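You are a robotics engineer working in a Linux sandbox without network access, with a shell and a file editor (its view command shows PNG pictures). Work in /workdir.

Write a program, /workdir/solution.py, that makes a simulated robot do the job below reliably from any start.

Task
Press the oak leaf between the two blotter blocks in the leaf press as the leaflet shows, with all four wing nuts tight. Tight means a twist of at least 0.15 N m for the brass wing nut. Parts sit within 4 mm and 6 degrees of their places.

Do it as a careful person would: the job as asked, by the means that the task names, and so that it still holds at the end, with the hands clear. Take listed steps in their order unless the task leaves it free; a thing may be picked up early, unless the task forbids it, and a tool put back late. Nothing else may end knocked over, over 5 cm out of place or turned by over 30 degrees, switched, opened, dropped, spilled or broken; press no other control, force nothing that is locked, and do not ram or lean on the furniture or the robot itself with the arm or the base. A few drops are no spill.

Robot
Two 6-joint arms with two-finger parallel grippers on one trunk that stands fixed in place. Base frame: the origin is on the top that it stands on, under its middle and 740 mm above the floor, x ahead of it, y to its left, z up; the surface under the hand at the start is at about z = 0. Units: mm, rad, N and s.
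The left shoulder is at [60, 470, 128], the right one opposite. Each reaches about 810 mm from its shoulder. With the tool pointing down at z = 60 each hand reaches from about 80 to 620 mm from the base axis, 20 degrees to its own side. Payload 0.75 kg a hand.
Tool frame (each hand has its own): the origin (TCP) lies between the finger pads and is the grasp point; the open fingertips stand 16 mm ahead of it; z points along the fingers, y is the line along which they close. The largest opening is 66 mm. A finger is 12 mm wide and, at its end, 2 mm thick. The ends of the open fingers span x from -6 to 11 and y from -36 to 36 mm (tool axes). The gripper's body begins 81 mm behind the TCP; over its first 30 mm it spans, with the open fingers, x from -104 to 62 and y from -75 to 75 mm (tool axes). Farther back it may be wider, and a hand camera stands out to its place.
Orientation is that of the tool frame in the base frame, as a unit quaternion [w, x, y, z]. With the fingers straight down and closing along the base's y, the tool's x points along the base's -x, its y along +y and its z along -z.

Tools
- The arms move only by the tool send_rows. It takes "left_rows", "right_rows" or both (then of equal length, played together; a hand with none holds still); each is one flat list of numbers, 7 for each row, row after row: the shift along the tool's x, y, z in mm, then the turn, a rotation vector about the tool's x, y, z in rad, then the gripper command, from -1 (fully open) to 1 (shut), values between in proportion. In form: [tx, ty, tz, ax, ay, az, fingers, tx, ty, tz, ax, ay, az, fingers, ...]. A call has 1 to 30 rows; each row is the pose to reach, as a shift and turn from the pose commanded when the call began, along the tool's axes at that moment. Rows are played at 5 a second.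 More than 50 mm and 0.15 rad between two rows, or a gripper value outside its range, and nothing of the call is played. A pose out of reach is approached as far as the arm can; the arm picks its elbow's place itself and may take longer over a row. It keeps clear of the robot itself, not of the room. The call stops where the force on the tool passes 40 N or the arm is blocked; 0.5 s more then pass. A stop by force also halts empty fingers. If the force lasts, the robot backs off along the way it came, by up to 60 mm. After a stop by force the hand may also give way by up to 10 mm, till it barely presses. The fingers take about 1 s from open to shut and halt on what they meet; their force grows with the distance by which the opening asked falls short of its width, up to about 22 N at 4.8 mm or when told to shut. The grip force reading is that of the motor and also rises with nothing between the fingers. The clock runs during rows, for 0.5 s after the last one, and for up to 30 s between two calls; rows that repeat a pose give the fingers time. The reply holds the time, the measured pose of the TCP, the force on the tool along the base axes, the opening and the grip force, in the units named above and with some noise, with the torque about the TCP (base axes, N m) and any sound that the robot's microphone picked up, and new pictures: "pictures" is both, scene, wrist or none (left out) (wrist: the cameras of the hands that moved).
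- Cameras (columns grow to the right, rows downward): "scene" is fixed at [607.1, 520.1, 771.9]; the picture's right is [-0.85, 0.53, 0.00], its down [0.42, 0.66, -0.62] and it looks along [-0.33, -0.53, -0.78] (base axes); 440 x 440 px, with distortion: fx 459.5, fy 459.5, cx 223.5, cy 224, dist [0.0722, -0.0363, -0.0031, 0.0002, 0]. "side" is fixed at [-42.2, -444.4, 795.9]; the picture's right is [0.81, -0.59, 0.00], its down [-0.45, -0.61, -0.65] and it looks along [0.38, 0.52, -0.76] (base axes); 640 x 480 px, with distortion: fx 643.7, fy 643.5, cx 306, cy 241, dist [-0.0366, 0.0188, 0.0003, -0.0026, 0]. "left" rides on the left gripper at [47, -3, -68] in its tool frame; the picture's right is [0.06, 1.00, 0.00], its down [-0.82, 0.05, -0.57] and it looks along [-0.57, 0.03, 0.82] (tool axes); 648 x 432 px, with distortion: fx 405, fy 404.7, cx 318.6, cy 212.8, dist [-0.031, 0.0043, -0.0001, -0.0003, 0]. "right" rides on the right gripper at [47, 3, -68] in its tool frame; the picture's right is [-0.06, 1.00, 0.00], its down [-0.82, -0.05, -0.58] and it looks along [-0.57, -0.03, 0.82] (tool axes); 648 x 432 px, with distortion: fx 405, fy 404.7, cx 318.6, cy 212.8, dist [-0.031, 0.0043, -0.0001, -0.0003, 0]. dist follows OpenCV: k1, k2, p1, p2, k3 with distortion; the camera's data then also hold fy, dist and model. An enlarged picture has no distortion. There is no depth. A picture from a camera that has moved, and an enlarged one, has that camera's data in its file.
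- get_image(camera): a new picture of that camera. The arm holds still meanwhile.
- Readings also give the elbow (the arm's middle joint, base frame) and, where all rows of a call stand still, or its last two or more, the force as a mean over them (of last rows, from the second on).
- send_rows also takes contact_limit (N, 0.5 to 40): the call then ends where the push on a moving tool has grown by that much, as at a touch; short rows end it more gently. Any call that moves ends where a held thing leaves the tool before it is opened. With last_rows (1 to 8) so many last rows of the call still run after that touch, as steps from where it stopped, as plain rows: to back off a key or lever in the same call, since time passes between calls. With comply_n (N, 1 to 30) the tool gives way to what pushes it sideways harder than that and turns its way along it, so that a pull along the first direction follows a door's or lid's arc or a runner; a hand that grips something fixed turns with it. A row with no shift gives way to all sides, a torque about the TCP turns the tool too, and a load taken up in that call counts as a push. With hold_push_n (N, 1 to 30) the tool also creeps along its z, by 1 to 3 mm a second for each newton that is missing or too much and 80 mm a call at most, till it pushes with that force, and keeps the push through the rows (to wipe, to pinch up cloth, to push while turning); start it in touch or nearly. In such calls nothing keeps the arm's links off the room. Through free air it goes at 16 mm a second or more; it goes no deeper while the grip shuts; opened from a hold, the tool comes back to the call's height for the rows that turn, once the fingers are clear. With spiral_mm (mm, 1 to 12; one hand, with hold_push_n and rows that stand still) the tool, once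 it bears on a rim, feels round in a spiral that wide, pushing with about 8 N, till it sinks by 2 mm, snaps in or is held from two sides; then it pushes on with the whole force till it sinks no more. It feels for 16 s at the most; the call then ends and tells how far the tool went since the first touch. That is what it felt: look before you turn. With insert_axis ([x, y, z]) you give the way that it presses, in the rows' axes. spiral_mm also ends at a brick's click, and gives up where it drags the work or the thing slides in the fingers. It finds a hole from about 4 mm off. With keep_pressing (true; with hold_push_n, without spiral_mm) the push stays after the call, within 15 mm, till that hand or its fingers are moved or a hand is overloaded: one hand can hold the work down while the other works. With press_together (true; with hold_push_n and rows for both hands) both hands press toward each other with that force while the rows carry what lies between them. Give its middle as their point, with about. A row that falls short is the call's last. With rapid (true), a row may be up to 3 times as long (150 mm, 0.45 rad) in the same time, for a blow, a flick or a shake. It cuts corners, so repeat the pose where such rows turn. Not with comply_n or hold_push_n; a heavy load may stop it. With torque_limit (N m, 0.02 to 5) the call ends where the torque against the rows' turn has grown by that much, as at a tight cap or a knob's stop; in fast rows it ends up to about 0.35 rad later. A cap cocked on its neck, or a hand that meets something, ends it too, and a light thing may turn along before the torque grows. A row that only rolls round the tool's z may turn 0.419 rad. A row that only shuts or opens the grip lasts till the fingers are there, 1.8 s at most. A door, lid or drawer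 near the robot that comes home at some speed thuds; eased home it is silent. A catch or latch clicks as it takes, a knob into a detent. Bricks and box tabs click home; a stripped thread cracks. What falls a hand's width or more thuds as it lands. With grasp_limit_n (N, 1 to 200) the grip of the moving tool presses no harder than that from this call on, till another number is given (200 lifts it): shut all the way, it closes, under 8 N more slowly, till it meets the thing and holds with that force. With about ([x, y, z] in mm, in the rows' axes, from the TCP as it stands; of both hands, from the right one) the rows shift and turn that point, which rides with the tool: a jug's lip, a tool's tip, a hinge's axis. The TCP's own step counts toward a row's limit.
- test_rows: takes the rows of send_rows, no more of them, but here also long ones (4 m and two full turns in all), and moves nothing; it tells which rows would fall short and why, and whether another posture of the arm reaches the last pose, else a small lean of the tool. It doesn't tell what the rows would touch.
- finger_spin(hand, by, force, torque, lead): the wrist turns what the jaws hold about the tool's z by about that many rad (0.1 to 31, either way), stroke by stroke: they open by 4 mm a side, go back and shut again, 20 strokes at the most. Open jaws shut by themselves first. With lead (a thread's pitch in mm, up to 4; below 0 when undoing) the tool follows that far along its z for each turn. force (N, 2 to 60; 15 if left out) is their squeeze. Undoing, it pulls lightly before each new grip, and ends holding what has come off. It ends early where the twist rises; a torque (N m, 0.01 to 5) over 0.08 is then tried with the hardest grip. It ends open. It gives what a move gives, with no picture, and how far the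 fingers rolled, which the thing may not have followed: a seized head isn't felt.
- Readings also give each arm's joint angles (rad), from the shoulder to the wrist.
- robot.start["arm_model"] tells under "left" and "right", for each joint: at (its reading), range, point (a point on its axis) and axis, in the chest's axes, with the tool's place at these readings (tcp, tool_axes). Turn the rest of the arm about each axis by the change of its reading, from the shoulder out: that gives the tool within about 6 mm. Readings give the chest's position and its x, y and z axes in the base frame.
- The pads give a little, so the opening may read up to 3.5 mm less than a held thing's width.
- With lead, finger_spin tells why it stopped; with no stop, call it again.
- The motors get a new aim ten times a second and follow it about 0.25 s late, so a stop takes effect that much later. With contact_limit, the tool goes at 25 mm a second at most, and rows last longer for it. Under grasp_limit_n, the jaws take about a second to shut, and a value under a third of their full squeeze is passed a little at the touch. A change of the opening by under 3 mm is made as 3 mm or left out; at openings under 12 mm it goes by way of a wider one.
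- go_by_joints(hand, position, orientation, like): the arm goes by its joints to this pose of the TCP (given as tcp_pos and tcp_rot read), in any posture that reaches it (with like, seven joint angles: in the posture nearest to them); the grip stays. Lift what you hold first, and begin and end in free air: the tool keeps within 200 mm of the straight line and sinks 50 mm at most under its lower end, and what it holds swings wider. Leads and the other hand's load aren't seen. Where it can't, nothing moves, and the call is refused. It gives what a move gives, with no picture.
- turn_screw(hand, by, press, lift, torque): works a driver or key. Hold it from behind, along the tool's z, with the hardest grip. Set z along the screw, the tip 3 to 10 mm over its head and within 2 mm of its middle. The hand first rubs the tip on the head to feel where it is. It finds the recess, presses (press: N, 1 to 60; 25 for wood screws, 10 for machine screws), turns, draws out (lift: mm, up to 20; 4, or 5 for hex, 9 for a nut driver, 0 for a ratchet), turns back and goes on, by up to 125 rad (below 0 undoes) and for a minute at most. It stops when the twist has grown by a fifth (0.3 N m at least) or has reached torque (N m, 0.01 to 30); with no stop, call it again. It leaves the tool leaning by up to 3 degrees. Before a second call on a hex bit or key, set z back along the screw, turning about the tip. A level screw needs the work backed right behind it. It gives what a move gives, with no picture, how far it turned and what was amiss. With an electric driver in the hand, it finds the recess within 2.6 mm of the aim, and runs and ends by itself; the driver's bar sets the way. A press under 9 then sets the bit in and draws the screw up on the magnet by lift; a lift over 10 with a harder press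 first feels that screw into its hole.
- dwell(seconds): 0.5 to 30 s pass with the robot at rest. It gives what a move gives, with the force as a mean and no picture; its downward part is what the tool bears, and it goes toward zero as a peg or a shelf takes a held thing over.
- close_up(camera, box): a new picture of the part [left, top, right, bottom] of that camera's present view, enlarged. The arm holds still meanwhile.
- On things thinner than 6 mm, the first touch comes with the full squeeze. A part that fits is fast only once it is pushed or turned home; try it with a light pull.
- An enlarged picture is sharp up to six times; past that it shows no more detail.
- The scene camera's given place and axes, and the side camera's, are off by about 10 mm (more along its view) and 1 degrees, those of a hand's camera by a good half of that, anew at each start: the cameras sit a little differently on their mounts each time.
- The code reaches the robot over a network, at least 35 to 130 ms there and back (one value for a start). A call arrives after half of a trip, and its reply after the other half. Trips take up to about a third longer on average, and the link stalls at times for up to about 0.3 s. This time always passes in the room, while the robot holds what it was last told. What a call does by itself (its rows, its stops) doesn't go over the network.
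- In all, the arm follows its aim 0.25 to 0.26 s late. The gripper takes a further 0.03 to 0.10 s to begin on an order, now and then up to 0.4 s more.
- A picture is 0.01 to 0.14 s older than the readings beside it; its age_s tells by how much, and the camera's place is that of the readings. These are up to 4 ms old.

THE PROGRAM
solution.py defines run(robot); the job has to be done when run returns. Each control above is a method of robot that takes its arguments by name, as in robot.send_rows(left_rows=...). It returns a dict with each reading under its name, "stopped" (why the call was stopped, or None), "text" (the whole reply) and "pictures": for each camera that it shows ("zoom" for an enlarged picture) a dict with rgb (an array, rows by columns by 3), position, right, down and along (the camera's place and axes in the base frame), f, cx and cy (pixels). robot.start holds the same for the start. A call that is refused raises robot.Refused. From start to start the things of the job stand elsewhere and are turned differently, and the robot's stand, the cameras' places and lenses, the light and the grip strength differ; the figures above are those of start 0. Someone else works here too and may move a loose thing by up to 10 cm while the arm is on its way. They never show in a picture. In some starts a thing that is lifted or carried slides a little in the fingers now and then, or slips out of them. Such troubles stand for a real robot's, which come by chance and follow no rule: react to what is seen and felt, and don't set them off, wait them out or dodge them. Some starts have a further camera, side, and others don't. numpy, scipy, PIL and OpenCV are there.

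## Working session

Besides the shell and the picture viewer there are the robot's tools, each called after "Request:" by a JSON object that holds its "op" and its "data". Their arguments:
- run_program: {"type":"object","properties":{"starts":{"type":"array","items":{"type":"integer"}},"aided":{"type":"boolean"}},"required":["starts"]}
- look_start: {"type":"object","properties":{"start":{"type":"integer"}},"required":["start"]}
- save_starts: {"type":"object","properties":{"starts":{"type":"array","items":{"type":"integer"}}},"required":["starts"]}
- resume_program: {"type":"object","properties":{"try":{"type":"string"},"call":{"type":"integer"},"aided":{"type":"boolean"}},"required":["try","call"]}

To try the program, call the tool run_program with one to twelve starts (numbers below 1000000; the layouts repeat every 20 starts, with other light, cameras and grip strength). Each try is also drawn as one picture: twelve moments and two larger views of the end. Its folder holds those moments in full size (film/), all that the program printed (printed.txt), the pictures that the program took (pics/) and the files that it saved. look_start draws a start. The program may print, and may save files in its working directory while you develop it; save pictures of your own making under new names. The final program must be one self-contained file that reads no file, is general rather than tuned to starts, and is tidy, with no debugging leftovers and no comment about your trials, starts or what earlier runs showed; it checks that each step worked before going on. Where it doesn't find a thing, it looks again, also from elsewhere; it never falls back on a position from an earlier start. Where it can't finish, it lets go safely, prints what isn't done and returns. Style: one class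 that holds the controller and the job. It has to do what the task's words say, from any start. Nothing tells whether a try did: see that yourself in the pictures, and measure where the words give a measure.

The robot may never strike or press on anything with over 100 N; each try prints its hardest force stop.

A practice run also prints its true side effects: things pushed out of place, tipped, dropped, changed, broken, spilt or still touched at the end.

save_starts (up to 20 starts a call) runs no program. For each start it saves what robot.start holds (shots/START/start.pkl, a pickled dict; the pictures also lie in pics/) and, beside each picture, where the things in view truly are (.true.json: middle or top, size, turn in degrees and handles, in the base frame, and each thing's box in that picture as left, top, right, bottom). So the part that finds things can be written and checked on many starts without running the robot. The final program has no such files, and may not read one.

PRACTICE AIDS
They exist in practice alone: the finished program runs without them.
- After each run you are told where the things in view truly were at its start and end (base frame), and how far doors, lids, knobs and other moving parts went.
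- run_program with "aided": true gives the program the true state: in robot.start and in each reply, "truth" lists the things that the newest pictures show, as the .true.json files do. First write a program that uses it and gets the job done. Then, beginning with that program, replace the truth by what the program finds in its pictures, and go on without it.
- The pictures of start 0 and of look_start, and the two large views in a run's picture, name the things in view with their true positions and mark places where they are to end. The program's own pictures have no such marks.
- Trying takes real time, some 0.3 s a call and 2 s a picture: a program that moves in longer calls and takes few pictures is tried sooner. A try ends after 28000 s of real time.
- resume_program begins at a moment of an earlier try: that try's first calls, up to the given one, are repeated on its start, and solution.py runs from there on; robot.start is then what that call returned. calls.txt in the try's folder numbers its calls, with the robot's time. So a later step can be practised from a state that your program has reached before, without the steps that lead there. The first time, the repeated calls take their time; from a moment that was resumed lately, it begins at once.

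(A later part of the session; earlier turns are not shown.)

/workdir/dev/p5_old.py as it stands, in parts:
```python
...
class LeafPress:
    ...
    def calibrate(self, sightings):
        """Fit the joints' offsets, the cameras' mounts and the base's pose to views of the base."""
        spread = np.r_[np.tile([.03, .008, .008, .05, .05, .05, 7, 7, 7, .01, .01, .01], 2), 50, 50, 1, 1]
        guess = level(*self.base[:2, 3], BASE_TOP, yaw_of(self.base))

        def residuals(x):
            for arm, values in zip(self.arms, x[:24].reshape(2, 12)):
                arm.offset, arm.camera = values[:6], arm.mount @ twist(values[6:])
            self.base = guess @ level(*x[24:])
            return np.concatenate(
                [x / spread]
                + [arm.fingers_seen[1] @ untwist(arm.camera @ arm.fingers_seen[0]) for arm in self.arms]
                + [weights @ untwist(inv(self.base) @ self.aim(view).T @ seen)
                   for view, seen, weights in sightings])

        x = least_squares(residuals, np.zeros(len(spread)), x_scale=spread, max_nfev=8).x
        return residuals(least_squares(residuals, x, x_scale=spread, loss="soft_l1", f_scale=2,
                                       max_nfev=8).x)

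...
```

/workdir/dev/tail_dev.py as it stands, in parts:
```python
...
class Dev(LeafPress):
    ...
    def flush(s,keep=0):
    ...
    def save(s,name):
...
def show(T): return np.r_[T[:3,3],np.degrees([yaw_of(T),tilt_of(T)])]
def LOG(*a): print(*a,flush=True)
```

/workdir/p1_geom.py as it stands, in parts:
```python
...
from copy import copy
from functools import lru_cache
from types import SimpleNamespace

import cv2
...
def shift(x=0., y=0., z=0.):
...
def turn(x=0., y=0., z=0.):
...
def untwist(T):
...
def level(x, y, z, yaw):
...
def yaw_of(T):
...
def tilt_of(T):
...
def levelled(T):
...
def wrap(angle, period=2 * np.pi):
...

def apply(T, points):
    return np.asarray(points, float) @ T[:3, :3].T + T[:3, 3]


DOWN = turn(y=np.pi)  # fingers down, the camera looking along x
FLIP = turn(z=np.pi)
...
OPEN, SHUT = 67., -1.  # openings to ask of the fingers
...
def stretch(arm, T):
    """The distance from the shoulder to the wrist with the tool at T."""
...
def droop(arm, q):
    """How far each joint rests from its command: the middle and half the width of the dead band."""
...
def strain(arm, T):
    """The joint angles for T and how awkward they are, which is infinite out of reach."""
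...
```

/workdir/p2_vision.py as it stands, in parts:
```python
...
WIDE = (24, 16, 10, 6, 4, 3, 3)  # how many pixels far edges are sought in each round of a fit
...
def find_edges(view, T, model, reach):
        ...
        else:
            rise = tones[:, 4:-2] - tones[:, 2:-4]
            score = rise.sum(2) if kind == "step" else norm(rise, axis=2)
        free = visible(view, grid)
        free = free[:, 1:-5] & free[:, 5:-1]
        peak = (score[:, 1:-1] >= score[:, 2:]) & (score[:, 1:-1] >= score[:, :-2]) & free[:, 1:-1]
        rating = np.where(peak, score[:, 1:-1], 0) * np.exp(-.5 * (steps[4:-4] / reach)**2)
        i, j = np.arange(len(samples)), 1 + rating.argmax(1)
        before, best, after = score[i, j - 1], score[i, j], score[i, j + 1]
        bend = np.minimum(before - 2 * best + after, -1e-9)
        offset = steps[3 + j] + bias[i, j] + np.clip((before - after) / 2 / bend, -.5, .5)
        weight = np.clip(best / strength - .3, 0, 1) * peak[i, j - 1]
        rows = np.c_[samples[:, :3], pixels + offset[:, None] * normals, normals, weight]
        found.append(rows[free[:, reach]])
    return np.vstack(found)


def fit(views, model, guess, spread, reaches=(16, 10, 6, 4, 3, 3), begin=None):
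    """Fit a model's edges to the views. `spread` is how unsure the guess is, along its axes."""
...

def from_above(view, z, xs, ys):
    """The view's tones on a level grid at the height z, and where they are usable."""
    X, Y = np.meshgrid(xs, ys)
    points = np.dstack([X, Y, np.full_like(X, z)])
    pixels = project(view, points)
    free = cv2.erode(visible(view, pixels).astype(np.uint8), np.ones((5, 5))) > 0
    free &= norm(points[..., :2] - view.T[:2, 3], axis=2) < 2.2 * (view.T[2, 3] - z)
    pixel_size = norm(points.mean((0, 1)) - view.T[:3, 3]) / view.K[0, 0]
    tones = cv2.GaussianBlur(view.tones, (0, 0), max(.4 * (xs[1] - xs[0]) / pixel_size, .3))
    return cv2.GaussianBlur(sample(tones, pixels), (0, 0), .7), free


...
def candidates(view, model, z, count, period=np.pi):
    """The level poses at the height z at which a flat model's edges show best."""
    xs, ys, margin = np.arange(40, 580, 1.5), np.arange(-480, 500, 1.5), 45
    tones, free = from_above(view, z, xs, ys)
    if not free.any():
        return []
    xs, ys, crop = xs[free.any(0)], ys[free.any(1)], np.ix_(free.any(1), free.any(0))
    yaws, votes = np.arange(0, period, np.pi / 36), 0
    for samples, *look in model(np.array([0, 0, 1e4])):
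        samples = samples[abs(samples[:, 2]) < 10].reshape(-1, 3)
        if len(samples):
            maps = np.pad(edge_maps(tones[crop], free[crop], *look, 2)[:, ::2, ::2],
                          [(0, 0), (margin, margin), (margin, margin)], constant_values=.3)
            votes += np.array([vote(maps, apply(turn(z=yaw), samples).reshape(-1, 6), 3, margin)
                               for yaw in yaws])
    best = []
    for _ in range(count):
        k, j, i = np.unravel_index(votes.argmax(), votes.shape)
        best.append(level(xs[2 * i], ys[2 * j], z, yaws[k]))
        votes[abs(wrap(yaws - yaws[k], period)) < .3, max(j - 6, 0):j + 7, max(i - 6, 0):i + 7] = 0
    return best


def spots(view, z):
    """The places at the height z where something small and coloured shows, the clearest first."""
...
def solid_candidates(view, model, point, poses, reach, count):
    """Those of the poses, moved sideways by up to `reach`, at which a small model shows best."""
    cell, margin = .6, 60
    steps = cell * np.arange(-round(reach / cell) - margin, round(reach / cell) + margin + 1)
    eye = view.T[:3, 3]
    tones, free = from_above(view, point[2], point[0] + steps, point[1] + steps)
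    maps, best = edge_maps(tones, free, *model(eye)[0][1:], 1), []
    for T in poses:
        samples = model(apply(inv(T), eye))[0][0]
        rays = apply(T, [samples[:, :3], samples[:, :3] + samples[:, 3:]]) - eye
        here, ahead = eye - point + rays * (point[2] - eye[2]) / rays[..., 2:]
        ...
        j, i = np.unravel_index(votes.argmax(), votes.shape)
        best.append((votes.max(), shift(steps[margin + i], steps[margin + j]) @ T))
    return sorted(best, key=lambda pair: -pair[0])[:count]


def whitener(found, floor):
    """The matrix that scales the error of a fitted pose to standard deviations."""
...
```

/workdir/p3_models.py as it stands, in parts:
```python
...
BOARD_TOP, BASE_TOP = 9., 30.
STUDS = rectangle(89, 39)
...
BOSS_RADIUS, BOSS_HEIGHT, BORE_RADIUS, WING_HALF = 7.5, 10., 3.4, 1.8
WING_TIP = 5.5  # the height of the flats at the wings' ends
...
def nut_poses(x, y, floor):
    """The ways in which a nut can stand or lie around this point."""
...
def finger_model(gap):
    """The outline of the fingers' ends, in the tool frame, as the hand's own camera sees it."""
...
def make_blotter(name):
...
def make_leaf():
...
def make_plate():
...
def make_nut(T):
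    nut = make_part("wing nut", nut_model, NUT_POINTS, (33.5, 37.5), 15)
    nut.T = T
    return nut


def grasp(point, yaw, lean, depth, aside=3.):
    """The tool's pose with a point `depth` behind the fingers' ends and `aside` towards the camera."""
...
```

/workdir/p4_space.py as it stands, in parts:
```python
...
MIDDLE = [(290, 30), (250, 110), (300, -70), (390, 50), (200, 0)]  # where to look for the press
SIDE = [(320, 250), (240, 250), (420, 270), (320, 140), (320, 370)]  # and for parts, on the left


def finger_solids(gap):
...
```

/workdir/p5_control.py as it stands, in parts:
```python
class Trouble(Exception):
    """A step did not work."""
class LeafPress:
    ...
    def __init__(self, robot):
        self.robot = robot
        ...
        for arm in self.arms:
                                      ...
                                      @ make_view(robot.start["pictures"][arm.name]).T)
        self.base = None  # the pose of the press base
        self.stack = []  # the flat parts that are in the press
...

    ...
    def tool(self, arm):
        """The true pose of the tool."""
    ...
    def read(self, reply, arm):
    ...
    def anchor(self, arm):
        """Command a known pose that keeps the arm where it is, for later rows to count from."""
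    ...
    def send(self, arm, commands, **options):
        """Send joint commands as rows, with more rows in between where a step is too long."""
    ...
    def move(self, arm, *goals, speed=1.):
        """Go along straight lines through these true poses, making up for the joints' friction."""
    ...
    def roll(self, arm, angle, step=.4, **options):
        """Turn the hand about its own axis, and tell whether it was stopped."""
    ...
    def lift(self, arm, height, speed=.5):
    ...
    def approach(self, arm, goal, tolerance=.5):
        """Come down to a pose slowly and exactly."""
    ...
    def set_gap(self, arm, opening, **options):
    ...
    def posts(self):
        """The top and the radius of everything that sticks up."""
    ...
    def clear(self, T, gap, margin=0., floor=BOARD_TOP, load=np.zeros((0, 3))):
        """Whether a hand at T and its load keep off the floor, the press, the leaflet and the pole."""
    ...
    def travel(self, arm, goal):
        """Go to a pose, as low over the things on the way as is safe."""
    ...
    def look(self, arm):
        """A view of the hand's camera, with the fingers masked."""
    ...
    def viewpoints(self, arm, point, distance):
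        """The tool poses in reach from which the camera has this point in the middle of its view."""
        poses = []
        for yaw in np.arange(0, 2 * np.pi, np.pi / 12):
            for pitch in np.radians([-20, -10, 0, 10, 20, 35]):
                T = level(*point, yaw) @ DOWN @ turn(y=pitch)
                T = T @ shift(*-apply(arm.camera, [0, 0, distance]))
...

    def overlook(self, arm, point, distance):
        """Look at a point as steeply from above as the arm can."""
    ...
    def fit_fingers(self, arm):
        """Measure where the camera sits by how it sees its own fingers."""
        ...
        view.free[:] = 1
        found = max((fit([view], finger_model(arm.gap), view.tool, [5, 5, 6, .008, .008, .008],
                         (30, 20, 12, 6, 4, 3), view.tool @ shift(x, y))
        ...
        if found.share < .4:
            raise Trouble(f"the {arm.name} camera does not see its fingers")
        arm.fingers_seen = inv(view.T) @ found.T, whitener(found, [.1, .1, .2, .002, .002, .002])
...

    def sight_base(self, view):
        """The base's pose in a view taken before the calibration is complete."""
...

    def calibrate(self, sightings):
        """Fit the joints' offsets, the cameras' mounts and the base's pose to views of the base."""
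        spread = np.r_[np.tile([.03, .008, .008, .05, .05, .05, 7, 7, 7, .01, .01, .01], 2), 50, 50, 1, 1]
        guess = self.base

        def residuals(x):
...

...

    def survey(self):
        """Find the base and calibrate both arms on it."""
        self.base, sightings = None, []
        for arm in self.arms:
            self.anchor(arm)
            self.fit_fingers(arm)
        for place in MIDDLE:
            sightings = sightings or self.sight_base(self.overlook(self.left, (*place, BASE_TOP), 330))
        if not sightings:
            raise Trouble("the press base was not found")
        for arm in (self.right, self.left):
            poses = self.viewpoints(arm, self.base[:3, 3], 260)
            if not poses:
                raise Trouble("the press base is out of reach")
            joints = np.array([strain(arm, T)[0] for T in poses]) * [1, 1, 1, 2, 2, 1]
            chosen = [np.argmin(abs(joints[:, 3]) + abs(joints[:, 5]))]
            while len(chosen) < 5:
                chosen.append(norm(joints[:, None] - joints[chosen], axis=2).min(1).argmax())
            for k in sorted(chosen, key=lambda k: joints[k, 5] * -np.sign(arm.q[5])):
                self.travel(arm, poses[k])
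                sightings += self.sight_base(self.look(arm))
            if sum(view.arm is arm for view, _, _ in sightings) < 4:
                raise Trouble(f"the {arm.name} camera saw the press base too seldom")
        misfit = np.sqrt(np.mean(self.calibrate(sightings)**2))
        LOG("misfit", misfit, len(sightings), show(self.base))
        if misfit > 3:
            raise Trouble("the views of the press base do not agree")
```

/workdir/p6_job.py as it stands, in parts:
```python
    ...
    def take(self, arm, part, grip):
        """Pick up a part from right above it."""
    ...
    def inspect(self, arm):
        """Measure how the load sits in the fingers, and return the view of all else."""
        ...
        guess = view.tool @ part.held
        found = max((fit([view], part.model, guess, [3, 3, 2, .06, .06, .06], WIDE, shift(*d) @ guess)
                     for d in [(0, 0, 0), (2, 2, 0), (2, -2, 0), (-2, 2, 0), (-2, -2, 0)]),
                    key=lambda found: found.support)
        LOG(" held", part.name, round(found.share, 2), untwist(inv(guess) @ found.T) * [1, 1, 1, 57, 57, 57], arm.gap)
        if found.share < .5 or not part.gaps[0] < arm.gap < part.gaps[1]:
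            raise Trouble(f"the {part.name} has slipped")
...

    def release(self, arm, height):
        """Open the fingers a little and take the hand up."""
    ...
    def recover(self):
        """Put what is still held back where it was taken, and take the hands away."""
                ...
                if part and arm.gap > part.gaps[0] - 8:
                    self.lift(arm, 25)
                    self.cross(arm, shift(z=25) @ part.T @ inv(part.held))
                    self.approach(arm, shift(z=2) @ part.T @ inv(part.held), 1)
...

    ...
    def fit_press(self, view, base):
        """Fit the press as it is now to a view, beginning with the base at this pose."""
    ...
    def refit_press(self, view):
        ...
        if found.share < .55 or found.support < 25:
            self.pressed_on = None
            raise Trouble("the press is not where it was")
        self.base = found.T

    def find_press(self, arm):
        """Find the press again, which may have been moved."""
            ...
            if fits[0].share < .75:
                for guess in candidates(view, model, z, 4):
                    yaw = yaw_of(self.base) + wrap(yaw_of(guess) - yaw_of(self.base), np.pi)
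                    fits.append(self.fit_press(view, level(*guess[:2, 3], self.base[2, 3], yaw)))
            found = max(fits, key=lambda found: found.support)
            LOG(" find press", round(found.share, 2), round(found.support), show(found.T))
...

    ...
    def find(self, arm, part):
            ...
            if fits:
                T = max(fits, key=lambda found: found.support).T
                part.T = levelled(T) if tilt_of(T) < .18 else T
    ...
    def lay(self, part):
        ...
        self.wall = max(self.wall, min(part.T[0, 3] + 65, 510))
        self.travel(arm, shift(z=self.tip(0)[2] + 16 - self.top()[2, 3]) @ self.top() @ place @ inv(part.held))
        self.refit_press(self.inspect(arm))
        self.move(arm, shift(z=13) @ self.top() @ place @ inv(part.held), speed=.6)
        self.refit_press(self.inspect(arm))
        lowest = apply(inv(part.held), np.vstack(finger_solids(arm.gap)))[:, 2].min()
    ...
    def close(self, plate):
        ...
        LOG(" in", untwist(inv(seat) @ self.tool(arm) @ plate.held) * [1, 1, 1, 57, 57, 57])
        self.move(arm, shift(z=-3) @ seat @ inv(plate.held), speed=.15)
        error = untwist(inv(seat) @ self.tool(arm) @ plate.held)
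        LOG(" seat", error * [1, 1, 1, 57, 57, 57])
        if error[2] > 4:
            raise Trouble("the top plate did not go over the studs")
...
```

View /workdir/dev/m1.png

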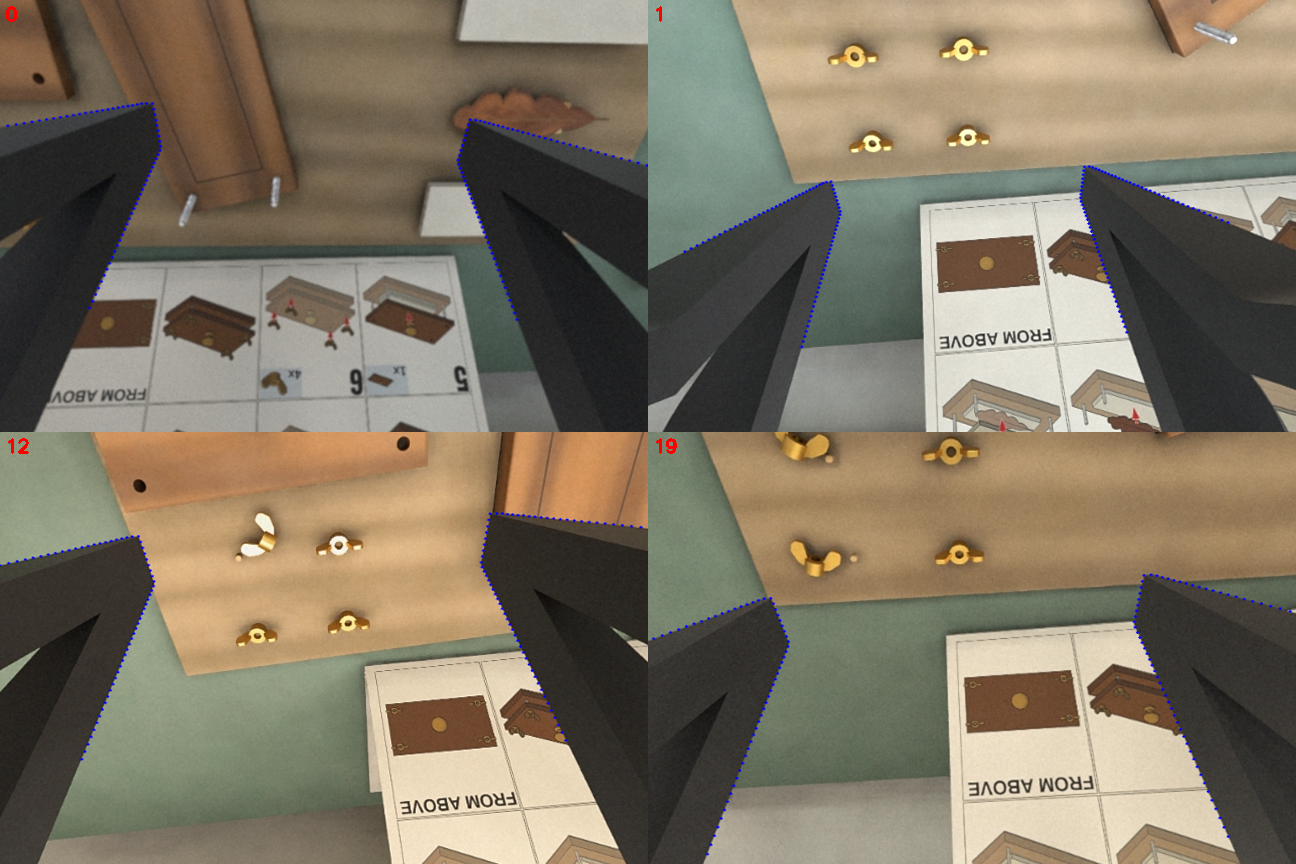

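```bash
cd /workdir && python3 - <<'EOF'
s=open('p1_geom.py').read()
s=s.replace("from functools import lru_cache\n","from functools import lru_cache\nfrom itertools import product\n")
open('p1_geom.py','w').write(s)
s=open('p2_vision.py').read()
s=s.replace('''def from_above(''','''def best(fits):
    return max(fits, key=lambda found: found.support, default=None)


def from_above(''')
s=s.replace('''    best = []
    for _ in range(count):
        k, j, i = np.unravel_index(votes.argmax(), votes.shape)
        best.append(''','''    poses = []
    for _ in range(count):
        k, j, i = np.unravel_index(votes.argmax(), votes.shape)
        poses.append(''').replace('''max(i - 6, 0):i + 7] = 0
    return best''','''max(i - 6, 0):i + 7] = 0
    return poses''')
s=s.replace("maps, best = edge_maps","maps, rated = edge_maps").replace("best.append((votes.max()","rated.append((votes.max()").replace("return sorted(best,","return sorted(rated,")
s=s.replace('''        before, best, after = score[i, j - 1], score[i, j], score[i, j + 1]
        bend = np.minimum(before - 2 * best + after, -1e-9)''','''        before, height, after = score[i, j - 1], score[i, j], score[i, j + 1]
        bend = np.minimum(before - 2 * height + after, -1e-9)''').replace("np.clip(best / strength","np.clip(height / strength")
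open('p2_vision.py','w').write(s)

s=open('p5_control.py').read()
i=s.index("        found = max((fit([view], finger_model"); j=s.index("            raise Trouble(f\"the {arm.name} camera does not see")
s=s[:i]+'''        found = best(fit([view], finger_model(arm.gap), view.tool, [10, 10, 12, .008, .008, .008],
                         (40, 30, 20, 12, 6, 4, 3), view.tool @ shift(*d))
                     for d in product((-10, 0, 10), (-8, 0, 8), (-16, -5, 5, 16)))
        if found.share < .75:
'''+s[j:]
i=s.index("    def sight_base"); j=s.index("    def calibrate")
s=s[:i]+'''    def sight_base(self, view, guesses):
        """The view with the base's pose as its camera sees it, in a list that may be empty."""
        found = best(fit([view], base_model, guess, [15, 15, 15, .08, .08, .1], WIDE) for guess in guesses)
        if found is None or found.share < .8 or found.support < 110:
            return []
        if self.base is None:
            self.base = level(*found.T[:2, 3], BASE_TOP, yaw_of(found.T))
        return [(view, inv(view.T) @ found.T, whitener(found, [.3, .3, .4, .002, .002, .0015]))]

    def base_candidates(self, view):
        guesses = candidates(view, base_model, BASE_TOP, 3)
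        return guesses if self.base is None else [same_way(T, self.base) for T in guesses] + [self.base]

'''+s[j:]
s=s.replace("np.tile([.03, .008, .008, .05, .05, .05, 7, 7, 7, .01, .01, .01], 2), 50, 50, 1, 1]","np.tile([.03, .008, .008, .05, .05, .05, 9, 9, 9, .01, .01, .01], 2), 50, 50, 1, 1]")
s=s.replace("        guess = self.base\n","        guess = level(*self.base[:2, 3], BASE_TOP, yaw_of(self.base))\n")
i=s.index("    def survey")
s=s[:i]+'''    def survey(self):
        """Find the base and calibrate both arms on it."""
        self.base, sightings = None, []
        for arm in self.arms:
            self.anchor(arm)
            self.fit_fingers(arm)
        for place in MIDDLE:
            if not sightings:
                view = self.overlook(self.left, (*place, BASE_TOP), 330)
                sightings = self.sight_base(view, self.base_candidates(view))
        if not sightings:
            raise Trouble("the press base was not found")
        views = [view]
        for arm in (self.right, self.left):
            poses = self.viewpoints(arm, self.base[:3, 3], 260)
            if not poses:
                raise Trouble("the press base is out of reach")
            joints = np.array([strain(arm, T)[0] for T in poses]) * [1, 1, 1, 2, 2, 1]
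            chosen = [np.argmin(abs(joints[:, 3]) + abs(joints[:, 5]))]
            while len(chosen) < 5:
                chosen.append(norm(joints[:, None] - joints[chosen], axis=2).min(1).argmax())
            for k in sorted(chosen, key=lambda k: joints[k, 5] * -np.sign(arm.q[5])):
                self.travel(arm, poses[k])
                views.append(self.look(arm))
                sightings += self.sight_base(views[-1], self.base_candidates(views[-1]))
        LOG("misfit0", np.sqrt(np.mean(self.calibrate(sightings)**2)), len(sightings), show(self.base))
        sightings = sum((self.sight_base(self.aim(view), [self.base]) for view in views), [])
        misfit = np.sqrt(np.mean(self.calibrate(sightings)**2))
        LOG("misfit", misfit, len(sightings), show(self.base))
        if misfit > 1.5 or min(sum(view.arm is arm for view, _, _ in sightings) for arm in self.arms) < 4:
            raise Trouble("the views of the press base do not agree")
        self.calibrated = True
'''
s=s.replace("        self.base = None  # the pose","        self.calibrated = False\n        self.base = None  # the pose")
s=s.replace("for pitch in np.radians([-20, -10, 0, 10, 20, 35]):","for pitch in np.radians([-10, 0, 10, 20, 35]):")
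open('p5_control.py','w').write(s)

s=open('p1_geom.py').read()
s=s.replace('''def apply(T, points):''','''def same_way(T, like):
    """The pose of a thing with two like ends, the way round that is closest to `like`."""
    return T if T[:3, 0] @ like[:3, 0] > 0 else T @ FLIP


def apply(T, points):''')
open('p1_geom.py','w').write(s)

s=open('p6_job.py').read()
s=s.replace('''        found = max((fit([view], part.model, guess, [3, 3, 2, .06, .06, .06], WIDE, shift(*d) @ guess)
                     for d in [(0, 0, 0), (2, 2, 0), (2, -2, 0), (-2, 2, 0), (-2, -2, 0)]),
                    key=lambda found: found.support)''','''        found = best(fit([view], part.model, guess, [3, 3, 2, .06, .06, .06], WIDE, shift(x, y) @ guess)
                     for x, y in product((-3, 0, 3), repeat=2))''')
s=s.replace("if found.share < .5 or not part.gaps","if found.share < .45 or not part.gaps")
s=s.replace("            self.pressed_on = None\n","")
s=s.replace("found = max(fits, key=lambda found: found.support)","found = best(fits)").replace("T = max(fits, key=lambda found: found.support).T","T = best(fits).T")
s=s.replace('''                for guess in candidates(view, model, z, 4):
                    yaw = yaw_of(self.base) + wrap(yaw_of(guess) - yaw_of(self.base), np.pi)
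                    fits.append(self.fit_press(view, level(*guess[:2, 3], self.base[2, 3], yaw)))
''','''                fits += [self.fit_press(view, shift(z=self.base[2, 3] - z) @ same_way(guess, self.base))
                         for guess in candidates(view, model, z, 4)]
''')
s=s.replace('''        self.travel(arm, shift(z=self.tip(0)[2] + 16 - self.top()[2, 3]) @ self.top() @ place @ inv(part.held))
        self.refit_press(self.inspect(arm))
        self.move(arm, shift(z=13) @ self.top() @ place @ inv(part.held), speed=.6)
''','''        over = shift(z=self.tip(0)[2] + 16 - self.top()[2, 3]) @ self.top() @ place @ inv(part.held)
        aside = self.base[:2, 1] * np.sign(self.base[:2, 1] @ (arm.shoulder - self.base[:3, 3])[:2])
        self.travel(arm, shift(*45 * aside) @ over)
        self.refit_press(self.inspect(arm))
        self.move(arm, over, shift(z=13) @ self.top() @ place @ inv(part.held), speed=.7)
''')
s=s.replace("self.lift(arm, 25)\n","self.lift(arm, 40)\n")
s=s.replace("shift(z=-3) @ seat @ inv(plate.held)","shift(z=-7) @ seat @ inv(plate.held)").replace("if error[2] > 4:","if abs(error[2]) > 4:")
open('p6_job.py','w').write(s)
EOF
cat > p7_nuts.py <<'EOF'

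    # ------------------------------------------------------------------------------ reach

    def reach(self, arm, point):
        """How far the arm has to stretch to turn a nut at a point."""
        return stretch(arm, level(*point[:2], 97, 0) @ DOWN)

    def arm_for(self, stud):
        """The arm that works at a stud: the right one, by the nuts, unless it is too far."""
        left, right = (self.reach(arm, self.tip(stud)) for arm in self.arms)
        return self.right if right < max(left, 578) else self.left

    def farthest(self, base):
        return max(min(self.reach(arm, point) for arm in self.arms) for point in apply(base, STUDS))

    def draw_near(self):
        """Pull the press a little towards the robot, by a stud, so that the hands reach all studs."""
        shifts = [np.array([x, y, 0.]) for x, y in product(range(-42, 1, 2), range(-20, 21, 2))]
        shifts = [d for d in shifts if norm(self.base[:2, 3] + d[:2] - self.origin) < 43]
        pull = min(shifts, key=lambda d: max(self.farthest(shift(*d) @ self.base) - 581, 0) + .05 * norm(d))
        studs = [stud for stud in range(4) if stud not in self.mounted]
        if norm(pull) < 4 or not studs:
            raise Trouble("a stud is out of reach")
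        stud = max(studs, key=lambda stud: pull @ self.tip(stud))
        point = self.tip(stud) * [1, 1, 0] + [0, 0, self.top()[2, 3] + 6]
        arm = min(self.arms, key=lambda arm: self.reach(arm, point))
        grip = min((grasp(point, np.arctan2(d[1], d[0]), 0, 4) for d in (pull, -pull)),
                   key=lambda T: strain(arm, T)[1])
        LOG("pull", pull, stud, arm.name, self.farthest(self.base))
        self.travel(arm, shift(z=50) @ grip)
        self.set_gap(arm, 30)
        self.approach(arm, grip, 1)
        self.set_gap(arm, SHUT, grasp_limit_n=200)
        if not 2 < arm.gap < 9:
            raise Trouble("the fingers missed the stud")
        goal = aim = shift(*pull) @ self.tool(arm)
        for _ in range(3):
            self.move(arm, aim, speed=.25)
            short = (goal[:3, 3] - self.tool(arm)[:3, 3]) * [1, 1, 0]
            LOG(" short", short)
            aim = shift(*short) @ aim
            if norm(short) < 3:
                break
        self.base = shift(*pull - short) @ self.base
        self.send(arm, [arm.q + droop(arm, arm.q)[0]] * 2)
        self.release(arm, 50)
        self.find_press(arm)

    # ------------------------------------------------------------------------- loose nuts

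    def fit_nut(self, view, point, floor):
        """The pose of the nut that stands or lies near a point, if there is one."""
        guesses = solid_candidates(view, nut_model, point, nut_poses(*point[:2], floor), 10, 3)
        found = best(fit([view], nut_model, guess, [2, 2, 2, .15, .15, .15], (6, 4, 3, 3))
                     for score, guess in guesses if score > .55)
        LOG("  nut?", point, round(guesses[0][0], 2), found and (round(found.share, 2), show(found.T)))
        if found is None or found.share < .65:
            return None
        return levelled(found.T) if tilt_of(found.T) < .2 else found.T

    def find_nuts(self):
        """Search for the nuts that are not on a stud."""
        places = [(self.right, (x, -y)) for x, y in [(385, 230)] + SIDE]
        places += [(arm, place) for place in [self.base[:2, 3]] + MIDDLE for arm in self.arms]
        places += [(self.left, place) for place in SIDE]
        for arm, place in places:
            view = self.overlook(arm, (*place, BOARD_TOP), 270)
            for floor in (BOARD_TOP, self.top()[2, 3]):
                points = [point for point in spots(view, floor + 8) if self.floor(point) == floor]
                for point in points[:10]:
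                    T = self.fit_nut(view, point, floor)
                    if T is not None and all(norm(T[:2, 3] - top[:2]) > radius for top, radius in self.posts()):
                        self.loose.append(make_nut(T))
            if self.loose:
                return
        raise Trouble("a wing nut was not found")

    def plan_pick(self, arm, T, pitches):
        """The best grip on a nut's wing tips, in its frame, with one of these turns about the wings."""
        plans, lying = [], tilt_of(T) > .8
        for yaw, pitch in product((np.pi / 2, -np.pi / 2), np.radians(pitches)):
            grip = grasp((0, 0, WING_TIP), yaw, pitch, *((4.5, 3) if lying else (6.5, 1)))
            lean = np.pi - tilt_of(T @ grip)
            cost = (strain(arm, T @ grip)[1] + strain(arm, shift(z=30) @ T @ grip)[1] + (lean / .4)**2
                    + (pitch / (.8 if pitch < 0 else .5))**2)
            if cost < np.inf and lean < .6 and self.clear(T @ grip, 46, -2, BOARD_TOP - 10):
                plans.append((cost, grip))
        return min(plans, key=lambda plan: plan[0], default=(np.inf, None))

    def pick_nut(self, arm, nut, pitches):
        """Pick up a nut by its wing tips, after a close look."""
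        for _ in range(3):
            grip = self.plan_pick(arm, nut.T, pitches)[1]
            if grip is None:
                raise Trouble("a wing nut lies out of reach")
            over = shift(z=32) @ nut.T @ grip
            if norm(untwist(inv(self.tool(arm)) @ over) / [12, 12, 12, .3, .3, .3]) < 1 and nut.seen:
                self.take(arm, nut, grip)
                return
            self.travel(arm, over)
            self.set_gap(arm, OPEN)
            floor = self.floor(nut.T[:3, 3])
            T = self.fit_nut(self.look(arm), np.r_[nut.T[:2, 3], floor + 8], floor)
            if T is None:
                break
            nut.T, nut.seen = same_way(T, nut.T), True
        raise Trouble("a wing nut is not where it was")

    def plan_put(self, arm, nut):
        """The best pose for the held nut on the top plate, from where it can go on a stud."""
        plans = []
        for spot in STAGES:
            for yaw in np.arange(0, 2 * np.pi, np.pi / 12):
                upright = self.top() @ level(*spot, BOSS_HEIGHT, yaw)
                onward = min(self.plan_pick(other, upright, [0])[0] + 3 * (other is self.right)
                             for other in self.needed())
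                if onward == np.inf or any(norm(upright[:2, 3] - top[:2]) < radius + 20
                                           for top, radius in self.posts()):
                    continue
                for tilt in np.radians([0, 10, -10, 20, -20]):
                    goal = shift(z=BOSS_RADIUS * abs(np.sin(tilt))) @ upright @ turn(x=tilt)
                    T = goal @ inv(nut.held)
                    cost = onward + strain(arm, T)[1] + strain(arm, shift(z=30) @ T)[1] + (tilt / .15)**2
                    if cost < np.inf and self.clear(T, 48, 2):
                        plans.append((cost, goal, upright))
        if not plans:
            raise Trouble("there is no room to stand a wing nut on the top plate")
        return min(plans, key=lambda plan: plan[0])[1:]

    def needed(self):
        """The arms that have a stud left without a nut."""
        return [arm for arm in self.arms
                if any(self.arm_for(stud) is arm for stud in range(4) if stud not in self.mounted)]

    def stand_nut(self, arm, nut):
        """Stand a nut on the top plate, wings up."""
        self.pick_nut(arm, nut, range(-120, 91, 10))
        self.inspect(arm)
        goal, upright = self.plan_put(arm, nut)
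        LOG(" stand", show(goal), show(goal @ inv(nut.held)), strain(arm, goal @ inv(nut.held)))
        self.travel(arm, shift(z=25) @ goal @ inv(nut.held))
        self.inspect(arm)
        self.approach(arm, goal @ inv(nut.held), 1)
        LOG(" put", untwist(inv(goal) @ self.tool(arm) @ nut.held) * [1, 1, 1, 57, 57, 57])
        self.release(arm, 40)
        self.loose.append(make_nut(upright))

    def add_nut(self):
        """Take the next nut a step further: stand it on the top plate, or start it on a stud."""
        if not self.loose:
            self.find_nuts()
        nut = max(self.loose, key=lambda nut: 3 * (nut.T[2, 3] > BASE_TOP) + tilt_of(nut.T))
        self.loose = [other for other in self.loose if other is not nut]
        ready = [arm for arm in self.needed()
                 if tilt_of(nut.T) < .3 and self.plan_pick(arm, nut.T, [0])[0] < np.inf]
        LOG("nut", show(nut.T), [arm.name for arm in ready])
        if ready:
            self.start_nut(ready[0], nut)
        else:
            self.stand_nut(min(self.arms, key=lambda arm: self.reach(arm, nut.T[:3, 3])), nut)

    # ---------------------------------------------------------------------- nuts on studs

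    def upright(self, arm, point, roll):
        """The tool's pose straight down at a point, with the last joint at this angle."""
        T = shift(*point) @ DOWN
        return T @ turn(z=roll - strain(arm, T)[0][5])

    def start_nut(self, arm, nut):
        """Set a nut on a stud and give it its first turn."""
        stud = max((stud for stud in range(4) if stud not in self.mounted and self.arm_for(stud) is arm),
                   key=lambda stud: self.reach(arm, self.tip(stud)))
        self.pick_nut(arm, nut, [0])
        self.inspect(arm)

        def over(tip, height):
            return self.upright(arm, tip + [0, 0, height], -2.6) @ shift(*-apply(nut.held, [0, 0, -BOSS_HEIGHT]))

        self.travel(arm, over(self.tip(stud), 20))
        view = self.inspect(arm)
        if tilt_of(nut.held @ DOWN) > .14:
            raise Trouble("a wing nut sits askew in the fingers")
        self.refit_press(view)
        found = fit([view], stud_model, shift(*self.tip(stud)), [1.5, 1.5, .3, .001, .001, .001], (8, 6, 4, 3))
        LOG(" stud", stud, round(found.share, 2), found.T[:3, 3] - self.tip(stud))
        tip = found.T[:3, 3] if found.share > .5 else self.tip(stud)
        self.approach(arm, over(tip, 3.5), .4)
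        self.lift(arm, -7, .2)
        LOG(" on", apply(self.tool(arm) @ nut.held, [0, 0, -10]) - tip)
        arm.load = None
        self.mounted[stud] = inv(self.base) @ level(*tip[:2], tip[2] + BOSS_HEIGHT, 0)
        self.roll(arm, 5.2, .3)
        LOG(" rolled", apply(self.tool(arm) @ nut.held, [0, 0, -10]) - tip, arm.gap)
        self.last = stud, tip, nut
EOF
python3 - <<'EOF'
s=open('/workdir/p3_models.py').read()
s=s.replace("    nut.T = T\n","    nut.T, nut.seen = T, False\n")
open('/workdir/p3_models.py','w').write(s)
s=open('/workdir/p4_space.py').read()
s=s.replace("# and for parts, on the left\n","# and for parts, on the left\nSTAGES = [(x, y) for x in (-45, 0, 45) for y in (-38, 38)] + [(-85, 0), (85, 0)]  # on the top plate\n")
open('/workdir/p4_space.py','w').write(s)
s=open('/workdir/p5_control.py').read()
s=s.replace("        self.calibrated = True\n","        self.calibrated, self.origin = True, self.base[:2, 3]\n")
open('/workdir/p5_control.py','w').write(s)
EOF
cat > dev/tail_a.py <<'EOF'
def run(robot):
    J=Dev(robot)
    try:
        J.survey(); J.save('cal')
        for k in range(2):
            if J.farthest(J.base)>585: J.draw_near()
        for part in (make_blotter('blotter 1'),make_leaf(),make_blotter('blotter 2'),make_plate()):
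            for k in range(3):
                try:
                    (J.close if part.model is plate_model else J.lay)(part); break
                except Trouble as e:
                    print('TROUBLE',e,J.robot.n); J.recover()
            else: return
        J.save('closed')
    finally: J.flush()
EOF
python3 dev/build.py dev/tail_dev.py dev/tail_a.py
```

```text
1337 lines
```

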